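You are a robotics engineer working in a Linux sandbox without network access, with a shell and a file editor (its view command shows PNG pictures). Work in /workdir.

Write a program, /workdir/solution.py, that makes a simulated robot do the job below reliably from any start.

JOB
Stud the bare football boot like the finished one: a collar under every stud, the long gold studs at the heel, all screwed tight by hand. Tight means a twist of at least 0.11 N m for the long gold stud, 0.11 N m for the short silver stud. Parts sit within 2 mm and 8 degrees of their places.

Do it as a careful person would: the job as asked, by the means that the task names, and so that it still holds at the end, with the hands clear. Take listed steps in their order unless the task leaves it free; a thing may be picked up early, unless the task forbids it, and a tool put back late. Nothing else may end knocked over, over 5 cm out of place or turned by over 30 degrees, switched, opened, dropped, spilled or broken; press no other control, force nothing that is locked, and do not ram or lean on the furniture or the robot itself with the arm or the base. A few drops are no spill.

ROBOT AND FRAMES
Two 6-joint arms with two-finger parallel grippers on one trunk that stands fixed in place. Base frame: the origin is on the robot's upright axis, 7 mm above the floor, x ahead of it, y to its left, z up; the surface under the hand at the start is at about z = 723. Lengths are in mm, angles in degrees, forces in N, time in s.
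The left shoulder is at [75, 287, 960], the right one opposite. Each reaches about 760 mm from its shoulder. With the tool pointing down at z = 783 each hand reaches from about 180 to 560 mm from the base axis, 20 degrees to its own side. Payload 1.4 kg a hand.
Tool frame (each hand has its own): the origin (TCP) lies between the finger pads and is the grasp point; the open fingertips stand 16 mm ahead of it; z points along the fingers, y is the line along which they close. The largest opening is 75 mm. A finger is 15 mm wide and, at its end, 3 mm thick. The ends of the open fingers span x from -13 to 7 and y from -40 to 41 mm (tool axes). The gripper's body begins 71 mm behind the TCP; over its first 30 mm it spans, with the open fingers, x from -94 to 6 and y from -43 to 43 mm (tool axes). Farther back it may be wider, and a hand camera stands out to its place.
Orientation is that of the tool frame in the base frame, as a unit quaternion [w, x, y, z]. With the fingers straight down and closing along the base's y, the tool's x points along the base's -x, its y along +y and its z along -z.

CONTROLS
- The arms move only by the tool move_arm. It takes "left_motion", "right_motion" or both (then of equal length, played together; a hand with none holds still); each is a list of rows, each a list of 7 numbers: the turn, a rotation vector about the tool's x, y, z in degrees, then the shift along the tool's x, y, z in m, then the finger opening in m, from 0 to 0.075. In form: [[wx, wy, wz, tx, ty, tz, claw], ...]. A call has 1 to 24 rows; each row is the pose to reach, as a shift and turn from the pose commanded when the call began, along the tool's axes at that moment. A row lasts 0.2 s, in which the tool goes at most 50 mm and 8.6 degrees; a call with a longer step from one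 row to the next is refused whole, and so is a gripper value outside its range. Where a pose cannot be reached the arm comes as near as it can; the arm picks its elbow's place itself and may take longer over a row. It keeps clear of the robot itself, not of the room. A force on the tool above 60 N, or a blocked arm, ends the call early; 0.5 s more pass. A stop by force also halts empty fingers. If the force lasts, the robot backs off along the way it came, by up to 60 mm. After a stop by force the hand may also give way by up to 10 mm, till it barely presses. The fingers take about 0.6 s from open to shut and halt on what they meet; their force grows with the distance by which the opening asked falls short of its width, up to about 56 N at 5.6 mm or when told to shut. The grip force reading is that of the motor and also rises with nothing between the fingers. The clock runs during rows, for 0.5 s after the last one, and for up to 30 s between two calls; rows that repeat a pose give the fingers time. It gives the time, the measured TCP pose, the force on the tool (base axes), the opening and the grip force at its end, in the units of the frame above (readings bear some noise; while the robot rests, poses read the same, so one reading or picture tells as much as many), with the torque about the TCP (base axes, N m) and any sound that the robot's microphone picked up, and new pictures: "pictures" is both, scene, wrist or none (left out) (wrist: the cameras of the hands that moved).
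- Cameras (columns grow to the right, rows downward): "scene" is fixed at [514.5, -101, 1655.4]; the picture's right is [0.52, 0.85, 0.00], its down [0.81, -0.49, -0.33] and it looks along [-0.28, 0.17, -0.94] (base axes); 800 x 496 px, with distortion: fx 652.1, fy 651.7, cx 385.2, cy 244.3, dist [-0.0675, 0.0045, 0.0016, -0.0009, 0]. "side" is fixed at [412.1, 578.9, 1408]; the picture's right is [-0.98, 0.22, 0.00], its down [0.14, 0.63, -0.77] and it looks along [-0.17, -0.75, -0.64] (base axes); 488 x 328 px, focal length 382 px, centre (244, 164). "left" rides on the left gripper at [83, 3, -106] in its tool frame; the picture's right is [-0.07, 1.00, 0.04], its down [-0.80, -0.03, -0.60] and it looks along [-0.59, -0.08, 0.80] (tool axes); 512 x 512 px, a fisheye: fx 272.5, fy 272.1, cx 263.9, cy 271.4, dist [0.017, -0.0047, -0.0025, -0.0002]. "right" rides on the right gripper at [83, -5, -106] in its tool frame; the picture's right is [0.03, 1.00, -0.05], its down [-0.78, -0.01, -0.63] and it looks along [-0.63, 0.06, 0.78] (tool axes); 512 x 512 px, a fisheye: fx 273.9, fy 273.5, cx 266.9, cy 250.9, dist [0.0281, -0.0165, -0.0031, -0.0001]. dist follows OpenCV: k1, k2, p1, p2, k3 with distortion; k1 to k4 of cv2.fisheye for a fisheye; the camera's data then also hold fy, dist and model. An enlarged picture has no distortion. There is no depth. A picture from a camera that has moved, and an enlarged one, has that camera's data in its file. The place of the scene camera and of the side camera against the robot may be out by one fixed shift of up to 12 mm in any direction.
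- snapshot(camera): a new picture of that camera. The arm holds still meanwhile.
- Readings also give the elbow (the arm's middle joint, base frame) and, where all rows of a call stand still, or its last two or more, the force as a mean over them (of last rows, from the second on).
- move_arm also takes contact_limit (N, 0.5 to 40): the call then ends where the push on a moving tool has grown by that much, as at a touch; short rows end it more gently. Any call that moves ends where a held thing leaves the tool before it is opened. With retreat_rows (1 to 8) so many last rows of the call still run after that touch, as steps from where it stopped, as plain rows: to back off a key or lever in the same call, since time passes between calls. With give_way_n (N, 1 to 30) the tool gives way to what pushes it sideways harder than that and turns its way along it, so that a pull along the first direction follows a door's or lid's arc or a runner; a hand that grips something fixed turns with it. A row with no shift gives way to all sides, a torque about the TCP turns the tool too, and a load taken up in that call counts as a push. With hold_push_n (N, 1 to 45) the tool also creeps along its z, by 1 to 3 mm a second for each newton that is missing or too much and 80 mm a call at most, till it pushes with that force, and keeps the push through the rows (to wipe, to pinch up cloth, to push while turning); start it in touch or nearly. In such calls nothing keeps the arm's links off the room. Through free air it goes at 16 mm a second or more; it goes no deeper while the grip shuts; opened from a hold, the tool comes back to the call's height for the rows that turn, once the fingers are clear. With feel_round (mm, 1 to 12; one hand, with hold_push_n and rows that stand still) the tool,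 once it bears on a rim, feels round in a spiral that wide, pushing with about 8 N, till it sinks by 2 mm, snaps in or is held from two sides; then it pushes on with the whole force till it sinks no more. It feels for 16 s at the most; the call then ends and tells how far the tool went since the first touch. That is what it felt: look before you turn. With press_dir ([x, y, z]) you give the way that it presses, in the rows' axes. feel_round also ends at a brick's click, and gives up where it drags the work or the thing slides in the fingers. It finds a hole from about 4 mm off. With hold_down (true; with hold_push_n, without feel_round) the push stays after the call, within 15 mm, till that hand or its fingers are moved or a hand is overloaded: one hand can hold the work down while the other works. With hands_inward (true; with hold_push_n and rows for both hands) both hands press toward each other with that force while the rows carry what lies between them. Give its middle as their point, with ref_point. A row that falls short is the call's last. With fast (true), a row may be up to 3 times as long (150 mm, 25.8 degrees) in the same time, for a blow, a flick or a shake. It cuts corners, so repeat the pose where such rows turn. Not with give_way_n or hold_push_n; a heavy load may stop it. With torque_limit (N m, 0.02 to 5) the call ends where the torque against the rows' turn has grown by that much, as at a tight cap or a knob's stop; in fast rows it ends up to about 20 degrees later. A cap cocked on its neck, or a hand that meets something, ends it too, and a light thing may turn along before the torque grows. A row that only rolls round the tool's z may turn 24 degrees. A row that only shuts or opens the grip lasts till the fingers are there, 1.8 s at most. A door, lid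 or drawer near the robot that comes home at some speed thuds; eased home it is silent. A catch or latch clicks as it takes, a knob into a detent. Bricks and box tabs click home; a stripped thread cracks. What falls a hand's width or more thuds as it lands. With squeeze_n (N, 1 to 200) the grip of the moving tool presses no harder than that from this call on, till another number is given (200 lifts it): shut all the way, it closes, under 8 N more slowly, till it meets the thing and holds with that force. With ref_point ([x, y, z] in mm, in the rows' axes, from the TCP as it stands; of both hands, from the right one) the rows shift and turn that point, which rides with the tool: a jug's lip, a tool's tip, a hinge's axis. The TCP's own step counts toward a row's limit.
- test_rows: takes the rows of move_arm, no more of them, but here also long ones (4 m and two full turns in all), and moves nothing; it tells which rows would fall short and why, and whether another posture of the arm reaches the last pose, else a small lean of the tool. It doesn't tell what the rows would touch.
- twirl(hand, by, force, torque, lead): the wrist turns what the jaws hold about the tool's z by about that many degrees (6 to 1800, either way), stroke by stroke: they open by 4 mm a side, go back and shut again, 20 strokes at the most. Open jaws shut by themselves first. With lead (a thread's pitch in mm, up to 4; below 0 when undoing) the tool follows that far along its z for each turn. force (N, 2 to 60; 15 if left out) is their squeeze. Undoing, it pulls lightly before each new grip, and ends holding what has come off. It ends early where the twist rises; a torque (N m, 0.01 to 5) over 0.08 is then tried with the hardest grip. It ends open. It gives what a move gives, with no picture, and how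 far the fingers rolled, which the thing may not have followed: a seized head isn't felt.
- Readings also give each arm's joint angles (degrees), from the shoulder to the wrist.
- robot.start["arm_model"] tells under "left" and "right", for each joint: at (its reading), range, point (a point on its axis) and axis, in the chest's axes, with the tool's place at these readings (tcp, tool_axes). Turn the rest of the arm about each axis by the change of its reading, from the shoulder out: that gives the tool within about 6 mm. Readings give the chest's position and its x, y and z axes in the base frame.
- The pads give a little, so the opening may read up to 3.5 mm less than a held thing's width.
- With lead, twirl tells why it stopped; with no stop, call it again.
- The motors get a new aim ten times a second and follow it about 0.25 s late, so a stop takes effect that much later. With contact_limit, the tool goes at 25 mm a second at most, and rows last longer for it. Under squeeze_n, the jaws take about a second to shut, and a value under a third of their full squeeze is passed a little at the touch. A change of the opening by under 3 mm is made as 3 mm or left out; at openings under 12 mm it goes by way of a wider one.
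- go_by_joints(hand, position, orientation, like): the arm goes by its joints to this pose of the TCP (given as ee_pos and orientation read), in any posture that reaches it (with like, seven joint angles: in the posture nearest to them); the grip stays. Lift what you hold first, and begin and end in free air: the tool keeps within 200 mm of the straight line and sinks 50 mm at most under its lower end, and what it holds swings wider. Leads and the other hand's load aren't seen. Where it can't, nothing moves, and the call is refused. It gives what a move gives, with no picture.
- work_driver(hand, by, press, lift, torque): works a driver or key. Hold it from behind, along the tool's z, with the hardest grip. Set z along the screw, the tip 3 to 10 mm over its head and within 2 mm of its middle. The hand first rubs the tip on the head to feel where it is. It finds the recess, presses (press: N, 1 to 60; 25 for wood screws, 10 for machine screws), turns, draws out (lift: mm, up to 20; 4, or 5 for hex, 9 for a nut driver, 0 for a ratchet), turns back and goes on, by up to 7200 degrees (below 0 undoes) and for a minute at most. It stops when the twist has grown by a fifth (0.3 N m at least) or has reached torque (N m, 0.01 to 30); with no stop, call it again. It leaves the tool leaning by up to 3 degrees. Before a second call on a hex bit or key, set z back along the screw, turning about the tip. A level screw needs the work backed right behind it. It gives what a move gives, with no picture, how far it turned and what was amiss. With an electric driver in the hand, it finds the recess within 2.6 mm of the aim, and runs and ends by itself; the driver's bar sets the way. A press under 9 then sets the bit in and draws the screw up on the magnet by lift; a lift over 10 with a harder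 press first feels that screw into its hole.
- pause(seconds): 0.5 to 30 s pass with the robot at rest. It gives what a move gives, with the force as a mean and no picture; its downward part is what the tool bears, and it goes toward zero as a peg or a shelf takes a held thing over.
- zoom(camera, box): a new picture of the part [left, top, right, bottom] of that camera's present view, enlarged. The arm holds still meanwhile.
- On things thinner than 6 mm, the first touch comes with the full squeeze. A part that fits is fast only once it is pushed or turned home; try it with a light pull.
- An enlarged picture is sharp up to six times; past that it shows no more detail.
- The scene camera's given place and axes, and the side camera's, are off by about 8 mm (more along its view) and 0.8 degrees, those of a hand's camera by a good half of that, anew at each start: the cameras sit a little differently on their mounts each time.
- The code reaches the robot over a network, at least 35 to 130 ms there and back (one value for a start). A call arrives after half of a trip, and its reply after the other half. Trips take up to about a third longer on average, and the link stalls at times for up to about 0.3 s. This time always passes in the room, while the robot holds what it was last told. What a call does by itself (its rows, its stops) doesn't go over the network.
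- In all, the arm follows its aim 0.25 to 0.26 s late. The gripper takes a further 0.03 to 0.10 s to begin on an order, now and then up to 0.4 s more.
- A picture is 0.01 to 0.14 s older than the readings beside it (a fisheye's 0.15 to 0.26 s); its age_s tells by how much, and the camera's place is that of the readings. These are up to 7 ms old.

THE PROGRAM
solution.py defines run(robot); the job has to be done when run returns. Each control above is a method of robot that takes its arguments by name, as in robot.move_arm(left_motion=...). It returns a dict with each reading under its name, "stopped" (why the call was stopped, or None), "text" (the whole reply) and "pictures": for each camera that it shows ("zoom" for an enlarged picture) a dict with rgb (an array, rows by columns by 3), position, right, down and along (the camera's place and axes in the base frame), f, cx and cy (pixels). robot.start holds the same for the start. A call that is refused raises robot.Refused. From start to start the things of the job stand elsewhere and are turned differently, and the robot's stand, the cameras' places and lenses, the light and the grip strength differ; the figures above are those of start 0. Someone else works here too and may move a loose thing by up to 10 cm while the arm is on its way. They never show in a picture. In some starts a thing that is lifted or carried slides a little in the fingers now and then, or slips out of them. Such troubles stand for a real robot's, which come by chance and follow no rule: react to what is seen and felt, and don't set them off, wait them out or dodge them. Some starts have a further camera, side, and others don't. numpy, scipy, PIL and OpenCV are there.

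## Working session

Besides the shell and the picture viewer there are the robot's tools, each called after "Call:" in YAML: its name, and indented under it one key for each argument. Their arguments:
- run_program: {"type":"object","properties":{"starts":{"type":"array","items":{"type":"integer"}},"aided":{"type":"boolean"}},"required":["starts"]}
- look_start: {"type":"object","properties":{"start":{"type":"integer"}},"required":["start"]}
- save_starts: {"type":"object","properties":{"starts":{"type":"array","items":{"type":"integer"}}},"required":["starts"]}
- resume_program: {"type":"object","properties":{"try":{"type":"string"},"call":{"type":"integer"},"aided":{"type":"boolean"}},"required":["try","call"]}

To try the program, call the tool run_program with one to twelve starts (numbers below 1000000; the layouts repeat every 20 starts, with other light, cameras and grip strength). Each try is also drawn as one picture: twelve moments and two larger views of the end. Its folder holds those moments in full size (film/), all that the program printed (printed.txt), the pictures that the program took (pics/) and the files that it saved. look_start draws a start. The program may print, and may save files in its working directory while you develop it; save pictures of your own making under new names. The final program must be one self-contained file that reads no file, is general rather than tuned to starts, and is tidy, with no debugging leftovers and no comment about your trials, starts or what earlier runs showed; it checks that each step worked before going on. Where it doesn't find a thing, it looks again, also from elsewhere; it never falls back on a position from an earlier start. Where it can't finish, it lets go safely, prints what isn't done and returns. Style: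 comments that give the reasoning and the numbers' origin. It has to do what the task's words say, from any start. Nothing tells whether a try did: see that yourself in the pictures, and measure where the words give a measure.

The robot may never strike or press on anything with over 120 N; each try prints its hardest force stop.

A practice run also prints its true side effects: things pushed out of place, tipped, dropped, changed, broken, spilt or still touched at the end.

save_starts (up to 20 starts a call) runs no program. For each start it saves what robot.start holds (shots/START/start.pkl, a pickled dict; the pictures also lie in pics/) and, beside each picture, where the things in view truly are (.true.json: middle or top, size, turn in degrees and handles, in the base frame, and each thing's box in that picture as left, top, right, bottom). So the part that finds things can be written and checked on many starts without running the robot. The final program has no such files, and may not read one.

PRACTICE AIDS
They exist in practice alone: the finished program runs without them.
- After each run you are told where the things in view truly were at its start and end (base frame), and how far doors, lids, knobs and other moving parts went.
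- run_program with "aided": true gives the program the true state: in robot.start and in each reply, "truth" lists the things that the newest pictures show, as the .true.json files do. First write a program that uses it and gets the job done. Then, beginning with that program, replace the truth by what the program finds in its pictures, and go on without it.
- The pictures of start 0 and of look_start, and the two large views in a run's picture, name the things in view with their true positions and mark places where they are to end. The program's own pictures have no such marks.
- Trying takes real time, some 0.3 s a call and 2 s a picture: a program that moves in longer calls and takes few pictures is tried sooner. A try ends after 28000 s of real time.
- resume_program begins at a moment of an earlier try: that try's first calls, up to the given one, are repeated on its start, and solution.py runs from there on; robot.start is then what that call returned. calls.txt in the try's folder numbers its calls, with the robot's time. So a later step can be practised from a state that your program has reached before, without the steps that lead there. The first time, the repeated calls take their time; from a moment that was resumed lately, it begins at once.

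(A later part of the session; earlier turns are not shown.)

View /tmp/m.png

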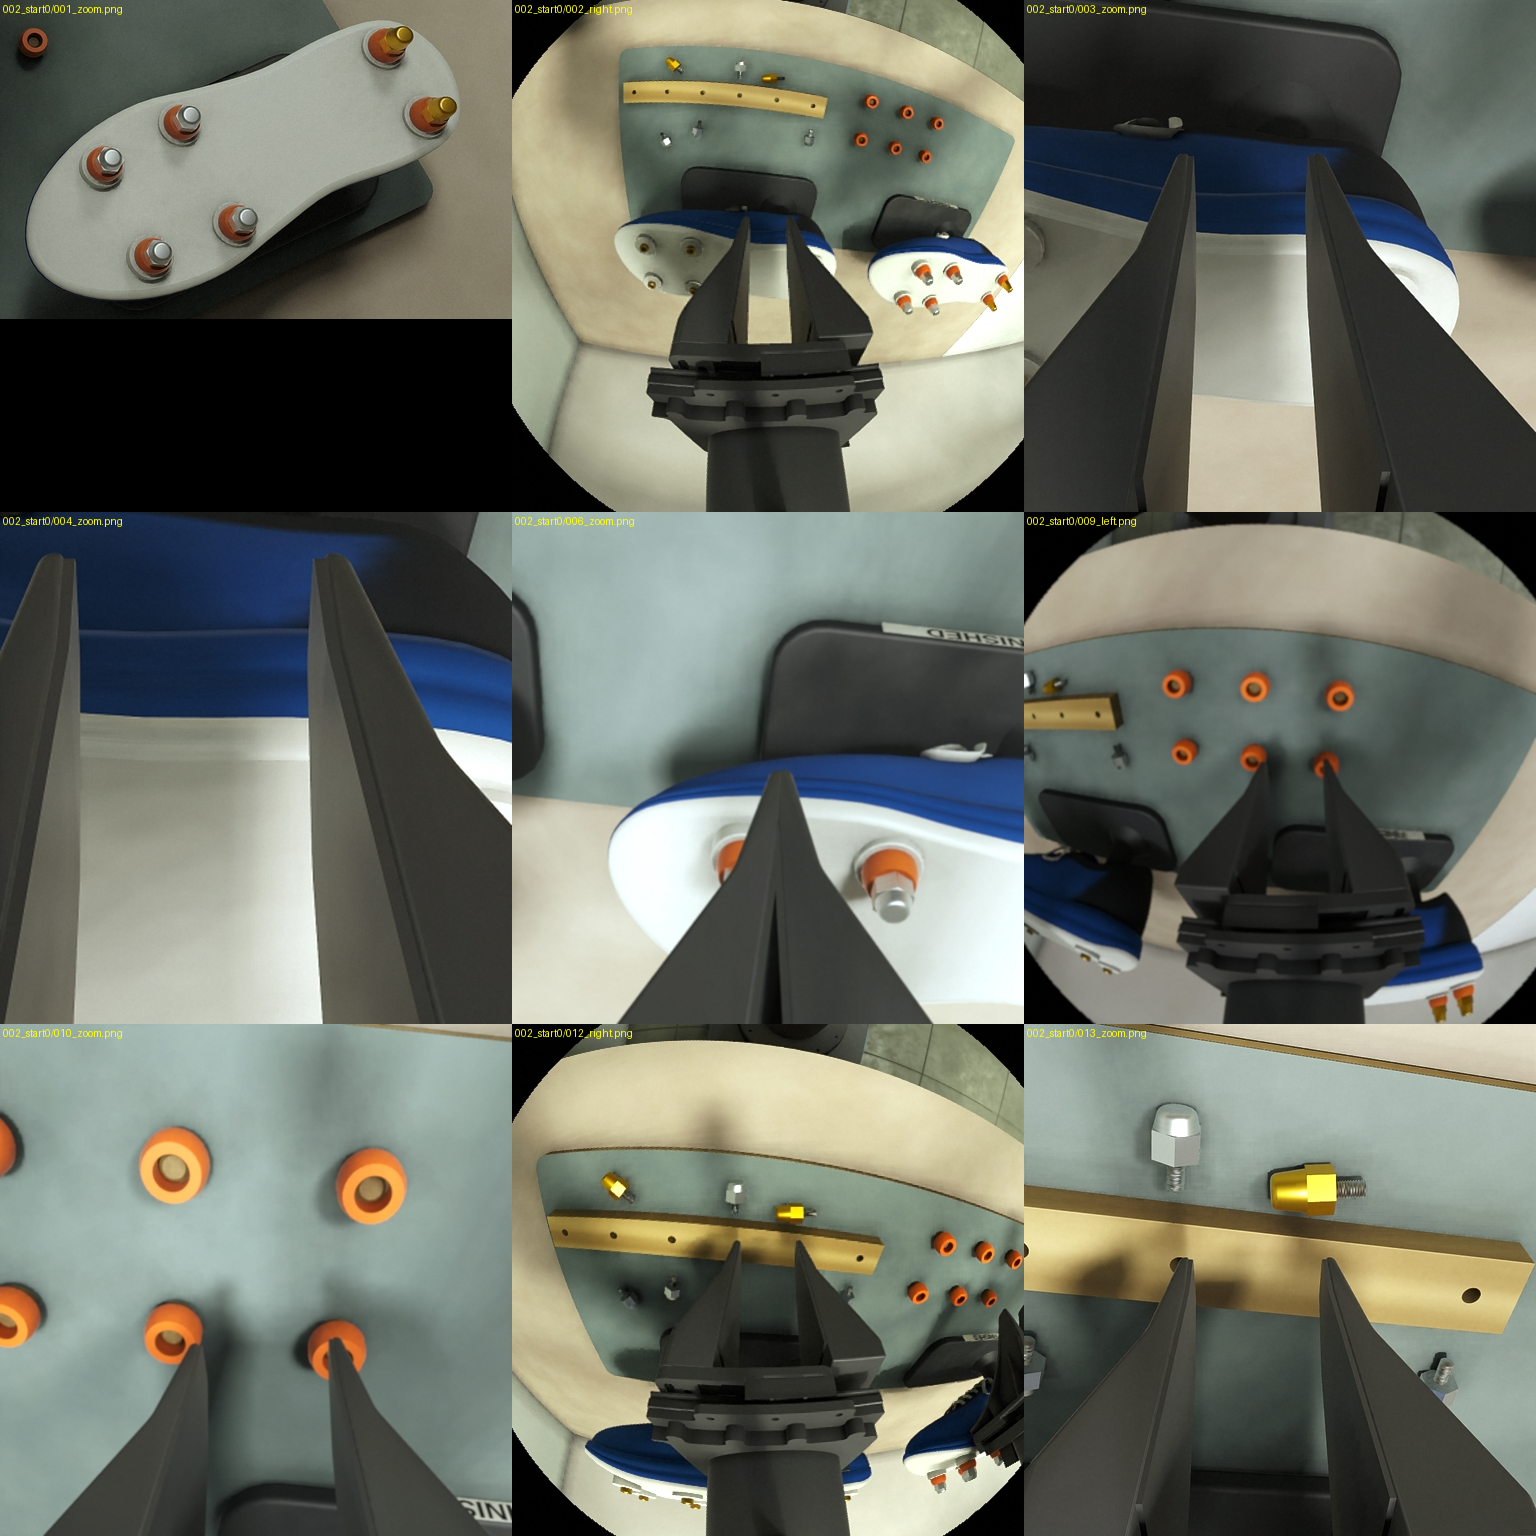

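```bash
cd /workdir && cat > dev/kin.py <<'E'
import numpy as np
from scipy.spatial.transform import Rotation as Rot
def rot(q): return Rot.from_quat([q[1],q[2],q[3],q[0]]).as_matrix()
def rv(v):
    v=np.asarray(v,float); a=np.sqrt(v@v)
    if a<1e-12: return np.eye(3)
    x,y,z=v/a; K=np.array([[0,-z,y],[z,0,-x],[-y,x,0]])
    return np.eye(3)+np.sin(a)*K+(1-np.cos(a))*K@K
def logr(R): return Rot.from_matrix(R).as_rotvec()
def pose(R,p):
    T=np.eye(4);T[:3,:3]=R;T[:3,3]=p;return T
def inv(T): return pose(T[:3,:3].T,-T[:3,:3].T@T[:3,3])
DOWN=np.diag([-1.,1,-1])
def att(yaw,tilt): return rv([0,0,np.radians(yaw)])@rv([0,-np.radians(tilt),0])@DOWN
J6=[0,1,3,4,5,6]
class Kin:
    def __init__(s,m):
        s.at=np.array(m['at'])[J6]; s.rng=np.array(m['range'])[J6]
        s.pt=np.array(m['point'])[J6]+[0,0,960]; ax=np.array(m['axis'])[J6]; s.ax=ax/np.linalg.norm(ax,axis=1)[:,None]
        s.T0=pose(Rot.from_matrix(np.array(m['tool_axes']).T).as_matrix(),np.array(m['tcp'])+[0,0,960])
    def fk(s,q,jac=False):
        T=np.eye(4);A=[];P=[]
        for i in range(6):
            A.append(T[:3,:3]@s.ax[i]);P.append(T[:3,:3]@s.pt[i]+T[:3,3])
            R=rv(s.ax[i]*np.radians(q[i]-s.at[i])); T=T@pose(R,s.pt[i]-R@s.pt[i])
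        T=T@s.T0
        if not jac: return T
        A=np.array(A);P=np.array(P)
        return T,np.vstack([np.cross(A,T[:3,3]-P).T,A.T])*np.pi/180
    def ik(s,T,q,margin=2.):
        q=np.array(q,float);W=np.array([1,1,1,200,200,200.])
        for it in range(60):
            F,J=s.fk(q,True)
            e=np.r_[T[:3,3]-F[:3,3],logr(T[:3,:3]@F[:3,:3].T)]*W
            if np.abs(e).max()<0.003: break
            J=J*W[:,None]
            d=np.linalg.solve(J.T@J+1e-3*np.eye(6),J.T@e); d*=min(1,15/np.abs(d).max())
            q=np.clip(q+d,s.rng[:,0]+margin,s.rng[:,1]-margin)
        return q,np.linalg.norm(e)
E
cat > /tmp/c.py <<'E'
import sys,pickle; sys.path.insert(0,'/workdir/dev')
from kin import *
np.set_printoptions(precision=2,suppress=True,linewidth=160)
d=pickle.load(open('/workdir/shots/0/start.pkl','rb'))
K=Kin(d['arm_model']['right'])
for s in (0,3,5,9):
    e=pickle.load(open(f'/workdir/shots/{s}/start.pkl','rb'))
    m=e['arm_model']['right']
    print(K.fk(np.array(m['at'])[J6])[:3,3],m['tcp'],e['right_ee_pos'])
print(K.fk([38.3,33.9,105.2,38.8,90,38.4])[:3,3],[315.3,-63.4,791.5])
for z in (750,790,900,930,960):
  for tilt in (-45,-30,-15,0,15,30,45,60,75,90):
    out=[]
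    for yaw in (0,30,60,90,115):
        ok=[];q=np.array([0,40,70,60,90,-yaw*.8])
        for r in range(100,800,10):
            q2,e=K.ik(pose(att(yaw,tilt),[60+r,-300,z]),q)
            if e<.1: ok.append(r);q=q2
        out.append((min(ok),max(ok)) if ok else None)
    print(z,tilt,out)
E
python3 /tmp/c.py
```

```text
[ 254.5 -106.8 1027.9] [254.5, -106.8, 67.9] [254.3, -106.9, 1027.9]
[ 284.61 -175.45 1030.52] [284.6, -175.4, 70.5] [284.6, -175.4, 1030.5]
[ 397.26 -298.71  885.01] [397.2, -298.6, -74.9] [397.2, -298.7, 885.0]
[ 301.99 -300.49  882.85] [302.0, -300.4, -77.2] [302.0, -300.4, 882.7]
[315.69 -63.32 791.8 ] [315.3, -63.4, 791.5]
750 -45 [(100, 270), (100, 290), (100, 370), (100, 490), (100, 590)]
750 -30 [(100, 350), (100, 370), (100, 430), (100, 510), (100, 580)]
750 -15 [(100, 420), (100, 440), (100, 470), (100, 520), (110, 570)]
750 0 [(100, 490), (100, 490), (100, 510), (100, 530), (120, 550)]
750 15 [(130, 550), (130, 550), (120, 540), (110, 530), (110, 520)]
750 30 [(200, 610), (180, 600), (140, 570), (110, 530), None]
750 45 [(260, 670), (230, 650), (110, 600), (260, 510), None]
750 60 [(340, 710), (260, 690), (180, 620), None, None]
750 75 [(480, 740), (420, 720), (250, 640), None, None]
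750 90 [(600, 740), (560, 720), (490, 640), None, None]
790 -45 [(100, 260), (100, 280), (100, 350), (100, 490), (100, 590)]
790 -30 [(100, 340), (100, 360), (100, 420), (100, 510), (100, 580)]
790 -15 [(100, 420), (100, 430), (100, 470), (100, 520), (100, 560)]
790 0 [(100, 480), (100, 490), (100, 500), (100, 520), (100, 540)]
790 15 [(100, 550), (100, 540), (100, 540), (100, 530), (110, 520)]
790 30 [(180, 610), (160, 600), (100, 570), (110, 520), None]
790 45 [(250, 670), (220, 650), (110, 590), (260, 510), None]
790 60 [(300, 720), (270, 690), (180, 620), None, None]
790 75 [(440, 750), (370, 720), (250, 650), None, None]
790 90 [(580, 760), (550, 730), (470, 660), None, None]
900 -45 [(100, 160), (100, 180), (100, 260), (100, 450), (100, 580)]
900 -30 [(100, 250), (100, 270), (100, 350), (100, 470), (100, 560)]
900 -15 [(100, 350), (100, 370), (100, 420), (100, 480), (100, 540)]
900 0 [(100, 440), (100, 450), (100, 470), (100, 490), (100, 510)]
900 15 [(100, 520), (100, 510), (100, 510), (100, 490), (110, 460)]
900 30 [(100, 580), (100, 570), (100, 540), (110, 480), None]
900 45 [(120, 650), (100, 630), (110, 570), (260, 450), None]
900 60 [(190, 710), (130, 680), (180, 600), None, None]
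900 75 [(330, 750), (170, 720), (250, 640), None, None]
900 90 [(480, 770), (450, 740), (380, 670), None, None]
930 -45 [None, (100, 110), (100, 200), (100, 420), (100, 570)]
930 -30 [(100, 200), (100, 220), (100, 310), (100, 450), (100, 550)]
930 -15 [(100, 320), (100, 330), (100, 390), (100, 460), (100, 520)]
930 0 [(100, 420), (100, 430), (100, 440), (100, 470), (100, 480)]
930 15 [(100, 500), (100, 500), (100, 490), (100, 460), (110, 430)]
930 30 [(100, 570), (100, 560), (100, 530), (110, 450), None]
930 45 [(100, 640), (110, 620), (120, 560), (260, 420), None]
930 60 [(170, 700), (130, 680), (180, 590), None, None]
930 75 [(300, 750), (170, 720), (250, 640), None, None]
930 90 [(410, 770), (380, 740), (380, 670), None, None]
960 -45 [None, None, None, (120, 380), (110, 560)]
960 -30 [None, None, (110, 240), (100, 420), (110, 540)]
960 -15 [(100, 260), (100, 280), (100, 350), (100, 430), (110, 500)]
960 0 [(100, 390), (100, 400), (100, 420), (100, 440), (110, 460)]
960 15 [(100, 490), (100, 480), (100, 470), (110, 430), (140, 390)]
960 30 [(100, 560), (100, 550), (100, 510), (150, 420), None]
960 45 [(100, 630), (110, 610), (140, 550), (260, 360), None]
960 60 [(160, 690), (140, 670), (180, 580), None, None]
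960 75 [(220, 740), (170, 710), (250, 630), None, None]
960 90 [(350, 770), (300, 740), (380, 670), None, None]
```

```bash
cd /workdir && cat > dev/base0.py <<'E'
import pickle
np.set_printoptions(precision=2,suppress=True,linewidth=170)
class Bot:
    def __init__(s,robot):
        s.r=robot; s.st=robot.start; s.K={h:Kin(s.st['arm_model'][h]) for h in ('left','right')}
        s.C={h:s.T(h) for h in s.K}; s.g={h:75. for h in s.K}; s.log=[]
    def T(s,h): return pose(rot(s.st[h+'_orientation']),s.st[h+'_ee_pos'])
    def q(s,h): return np.array(s.st[h+'_joint angles'])[J6]
    def qc(s,h): return s.K[h].ik(s.C[h],s.q(h),-5)[0]
    def rows(s,h,Ts,**kw):
        for i in range(0,len(Ts),24):
            ch=Ts[i:i+24];rows=[]
            for T in ch:
                D=inv(s.C[h])@T; rows.append([*np.degrees(logr(D[:3,:3])),*(D[:3,3]/1000),s.g[h]/1000])
            s.st=s.r.move_arm(**{h+'_motion':[[float(x) for x in r] for r in rows]},**kw); s.C[h]=ch[-1]
            ex=[l for l in s.st['text'].split('\n') if not l.startswith(('time','left_','right_','chest'))]
            if ex or s.st['stopped']: print('   !',s.st['stopped'],ex)
        s.log.append(dict(h=h,C=s.C[h],qc=s.qc(h),st={k:v for k,v in s.st.items() if k!='pictures'}))
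    def goq(s,h,q,hold=1,nmin=1,**kw):
        q0=s.qc(h);K=s.K[h];n=nmin
        while True:
            Ts=[K.fk(q0+(q-q0)*k/n) for k in range(n+1)]
            if all(np.linalg.norm(a[:3,3]-b[:3,3])<35 and np.degrees(np.linalg.norm(logr(a[:3,:3].T@b[:3,:3])))<6 for a,b in zip(Ts,Ts[1:])): break
            n+=1
        s.rows(h,Ts[1:]+Ts[-1:]*hold,**kw)
    def go(s,h,T,hold=1,step=35,**kw):
        C=s.C[h];w=logr(C[:3,:3].T@T[:3,:3]);d=T[:3,3]-C[:3,3]
        n=int(max(np.linalg.norm(d)/step,np.degrees(np.linalg.norm(w))/6))+1
        Ts=[pose(C[:3,:3]@rv(w*k/n),C[:3,3]+d*k/n) for k in range(1,n+1)]
        s.rows(h,Ts+Ts[-1:]*hold,**kw)
    def save(s): pickle.dump(s.log,open('log.pkl','wb'))
E
cat > dev/e1.py <<'E'
def run(robot):
    b=Bot(robot);h='right';K=b.K[h]
    rng=np.random.default_rng(0)
    for T in (pose(att(20,45),[470,-100,960]),pose(att(30,0),[300,-130,800])):
        q0,e=K.ik(T,b.q(h)); b.goq(h,q0)
        for a in list(np.arange(0,3,.5))+list(np.arange(3,-3,-.25))+list(np.arange(-3,3.1,.5)):
            b.goq(h,q0+a)
            print(a,b.qc(h)-b.q(h),b.q(h)-q0,b.st[h+'_contact_force'],b.st[h+'_moment'])
        for i in range(3):
            b.st=robot.pause(seconds=2); print('pause',b.qc(h)-b.q(h))
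        for i in range(12):
            d=rng.uniform(-3,3,6); b.goq(h,q0+d,hold=i%2*2); print(d,b.qc(h)-b.q(h))
    b.save()
E
cat dev/kin.py dev/base0.py dev/e1.py > solution.py
```

```text
(no output)
```

Call:
run_program:
  starts: [0]
  aided: true

```text
start 0: the program ran to its end; ended at 129 s after 118 calls; force stops 0; side effects: none; picture: runs/003_start0/film.png
truly, at the start (base frame, mm): stud collar middle [343.0, 180.0, 742.0], turned -97.0 degrees; stud collar middle [336.0, 126.0, 742.0], turned -97.0 degrees; stud collar middle [329.0, 72.0, 742.0], turned -97.0 degrees; stud collar middle [397.0, 173.0, 742.0], turned -97.0 degrees; stud collar middle [390.0, 119.0, 742.0], turned -97.0 degrees; stud collar middle [383.0, 66.0, 742.0], turned -97.0 degrees; long gold stud middle [311.0, -54.0, 738.0], turned 3.0 degrees; long gold stud middle [288.0, -174.0, 738.0], turned -48.0 degrees; short silver stud middle [387.0, -4.0, 738.0], turned 84.0 degrees; short silver stud middle [300.0, -93.0, 738.0], turned -96.0 degrees; short silver stud middle [374.0, -149.0, 738.0], turned 73.0 degrees; short silver stud middle [386.0, -196.0, 738.0], turned 112.0 degrees; bare football boot middle [488.0, -111.0, 810.0], turned -97.0 degrees; boot work board middle [433.0, 44.0, 734.0], turned -97.0 degrees; finished football boot middle [527.0, 197.0, 821.0], turned -97.0 degrees
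truly, at the end (base frame, mm): stud collar middle [343.0, 180.0, 742.0], turned -97.0 degrees; stud collar middle [336.0, 126.0, 742.0], turned -97.0 degrees; stud collar middle [329.0, 72.0, 742.0], turned -97.0 degrees; stud collar middle [397.0, 173.0, 742.0], turned -97.0 degrees; stud collar middle [390.0, 120.0, 742.0], turned -97.0 degrees; stud collar middle [383.0, 66.0, 742.0], turned -97.0 degrees; long gold stud middle [310.0, -54.0, 738.0], turned 3.0 degrees; long gold stud middle [288.0, -174.0, 738.0], turned -48.0 degrees; short silver stud middle [386.0, -4.0, 738.0], turned 84.0 degrees; short silver stud middle [299.0, -93.0, 738.0], turned -96.0 degrees; short silver stud middle [374.0, -149.0, 738.0], turned 73.0 degrees; short silver stud middle [386.0, -196.0, 738.0], turned 112.0 degrees; bare football boot middle [488.0, -111.0, 810.0], turned -97.0 degrees; boot work board middle [433.0, 45.0, 734.0], turned -97.0 degrees; finished football boot middle [527.0, 197.0, 821.0], turned -97.0 degrees
n about the tool's z of: [120.0, -120.0]", 'stops so far: 1']
3.0 [  2.84  10.92   9.63  22.85 -15.2    8.93] [  0.16  -7.92  -6.63 -19.85  18.2   -5.93] [0.3, -1.9, 3.9] [-0.09, 0.0, 0.19]
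pause [  2.84  10.82   9.63  22.75 -15.5    8.73]
pause [  2.84  10.82   9.63  22.75 -15.5    8.73]
pause [  2.84  10.82   9.63  22.75 -15.5    8.73]
   ! None ["right joints allow a turn about the tool's z of: [120.0, -120.0]", 'stops so far: 1']
[-0.36  2.73 -0.   -0.45  0.72  2.97] [  0.78  10.65   7.23  19.5  -14.58   8.5 ]
   ! None ["right joints allow a turn about the tool's z of: [120.0, -120.0]", 'stops so far: 1']
[ 2.69 -0.24  1.55 -0.02  0.18  1.71] [  1.93   8.68   7.38  20.93 -14.52   8.15]
   ! None ["right joints allow a turn about the tool's z of: [120.0, -120.0]", 'stops so far: 1']
[-0.51  1.41  1.27  2.59 -2.31  1.37] [  0.12  10.43   7.5   22.74 -14.21   7.81]
   ! None ["right joints allow a turn about the tool's z of: [120.0, -120.0]", 'stops so far: 1']
[ 2.56  2.81 -2.91  2.18  2.89  2.74] [  1.5   11.43   6.22  20.83 -13.61   8.68]
   ! None ["right joints allow a turn about the tool's z of: [120.0, -110.0]", 'stops so far: 1']
[-2.11  2.84  2.34  1.93 -0.12 -1.61] [  1.03  11.06  10.27  20.08 -13.72   5.53]
   ! None ["right joints allow a turn about the tool's z of: [120.0, -120.0]", 'stops so far: 1']
[ 1.81  2.54 -1.4   0.23 -0.34  2.59] [  1.55  10.67   6.83  18.38 -14.34   9.02]
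   ! None ["right joints allow a turn about the tool's z of: [120.0, -110.0]", 'stops so far: 1']
[-2.76  1.39  0.69 -2.83  1.32 -2.9 ] [ -0.02   9.62   8.72  17.62 -11.38   5.83]
   ! None ["right joints allow a turn about the tool's z of: [130.0, -110.0]", 'stops so far: 1']
[ 1.55  0.08  2.57 -2.6   2.05 -2.6 ] [  1.98   8.3    8.2   20.34 -12.45   8.33]
   ! None ["right joints allow a turn about the tool's z of: [120.0, -110.0]", 'stops so far: 1']
[-0.93 -0.42  2.8   0.37 -1.45 -1.55] [  0.5    8.41   8.33  22.32 -14.05   8.58]
   ! None ["right joints allow a turn about the tool's z of: [120.0, -110.0]", 'stops so far: 1']
[ 2.33 -1.64 -2.25 -1.27  0.52  0.32] [  0.56   9.88   3.48  21.28 -13.08   9.76]
   ! None ["right joints allow a turn about the tool's z of: [120.0, -110.0]", 'stops so far: 1']
[ 1.86  0.36 -1.27 -0.52  1.91  0.76] [  0.39  11.79   4.96  22.02 -12.69   9.59]
   ! None ["right joints allow a turn about the tool's z of: [130.0, -110.0]", 'stops so far: 1']
[ 2.75 -0.78  0.32  0.56  2.09 -2.13] [  1.09  10.54   6.55  22.91 -13.31   8.11]
```

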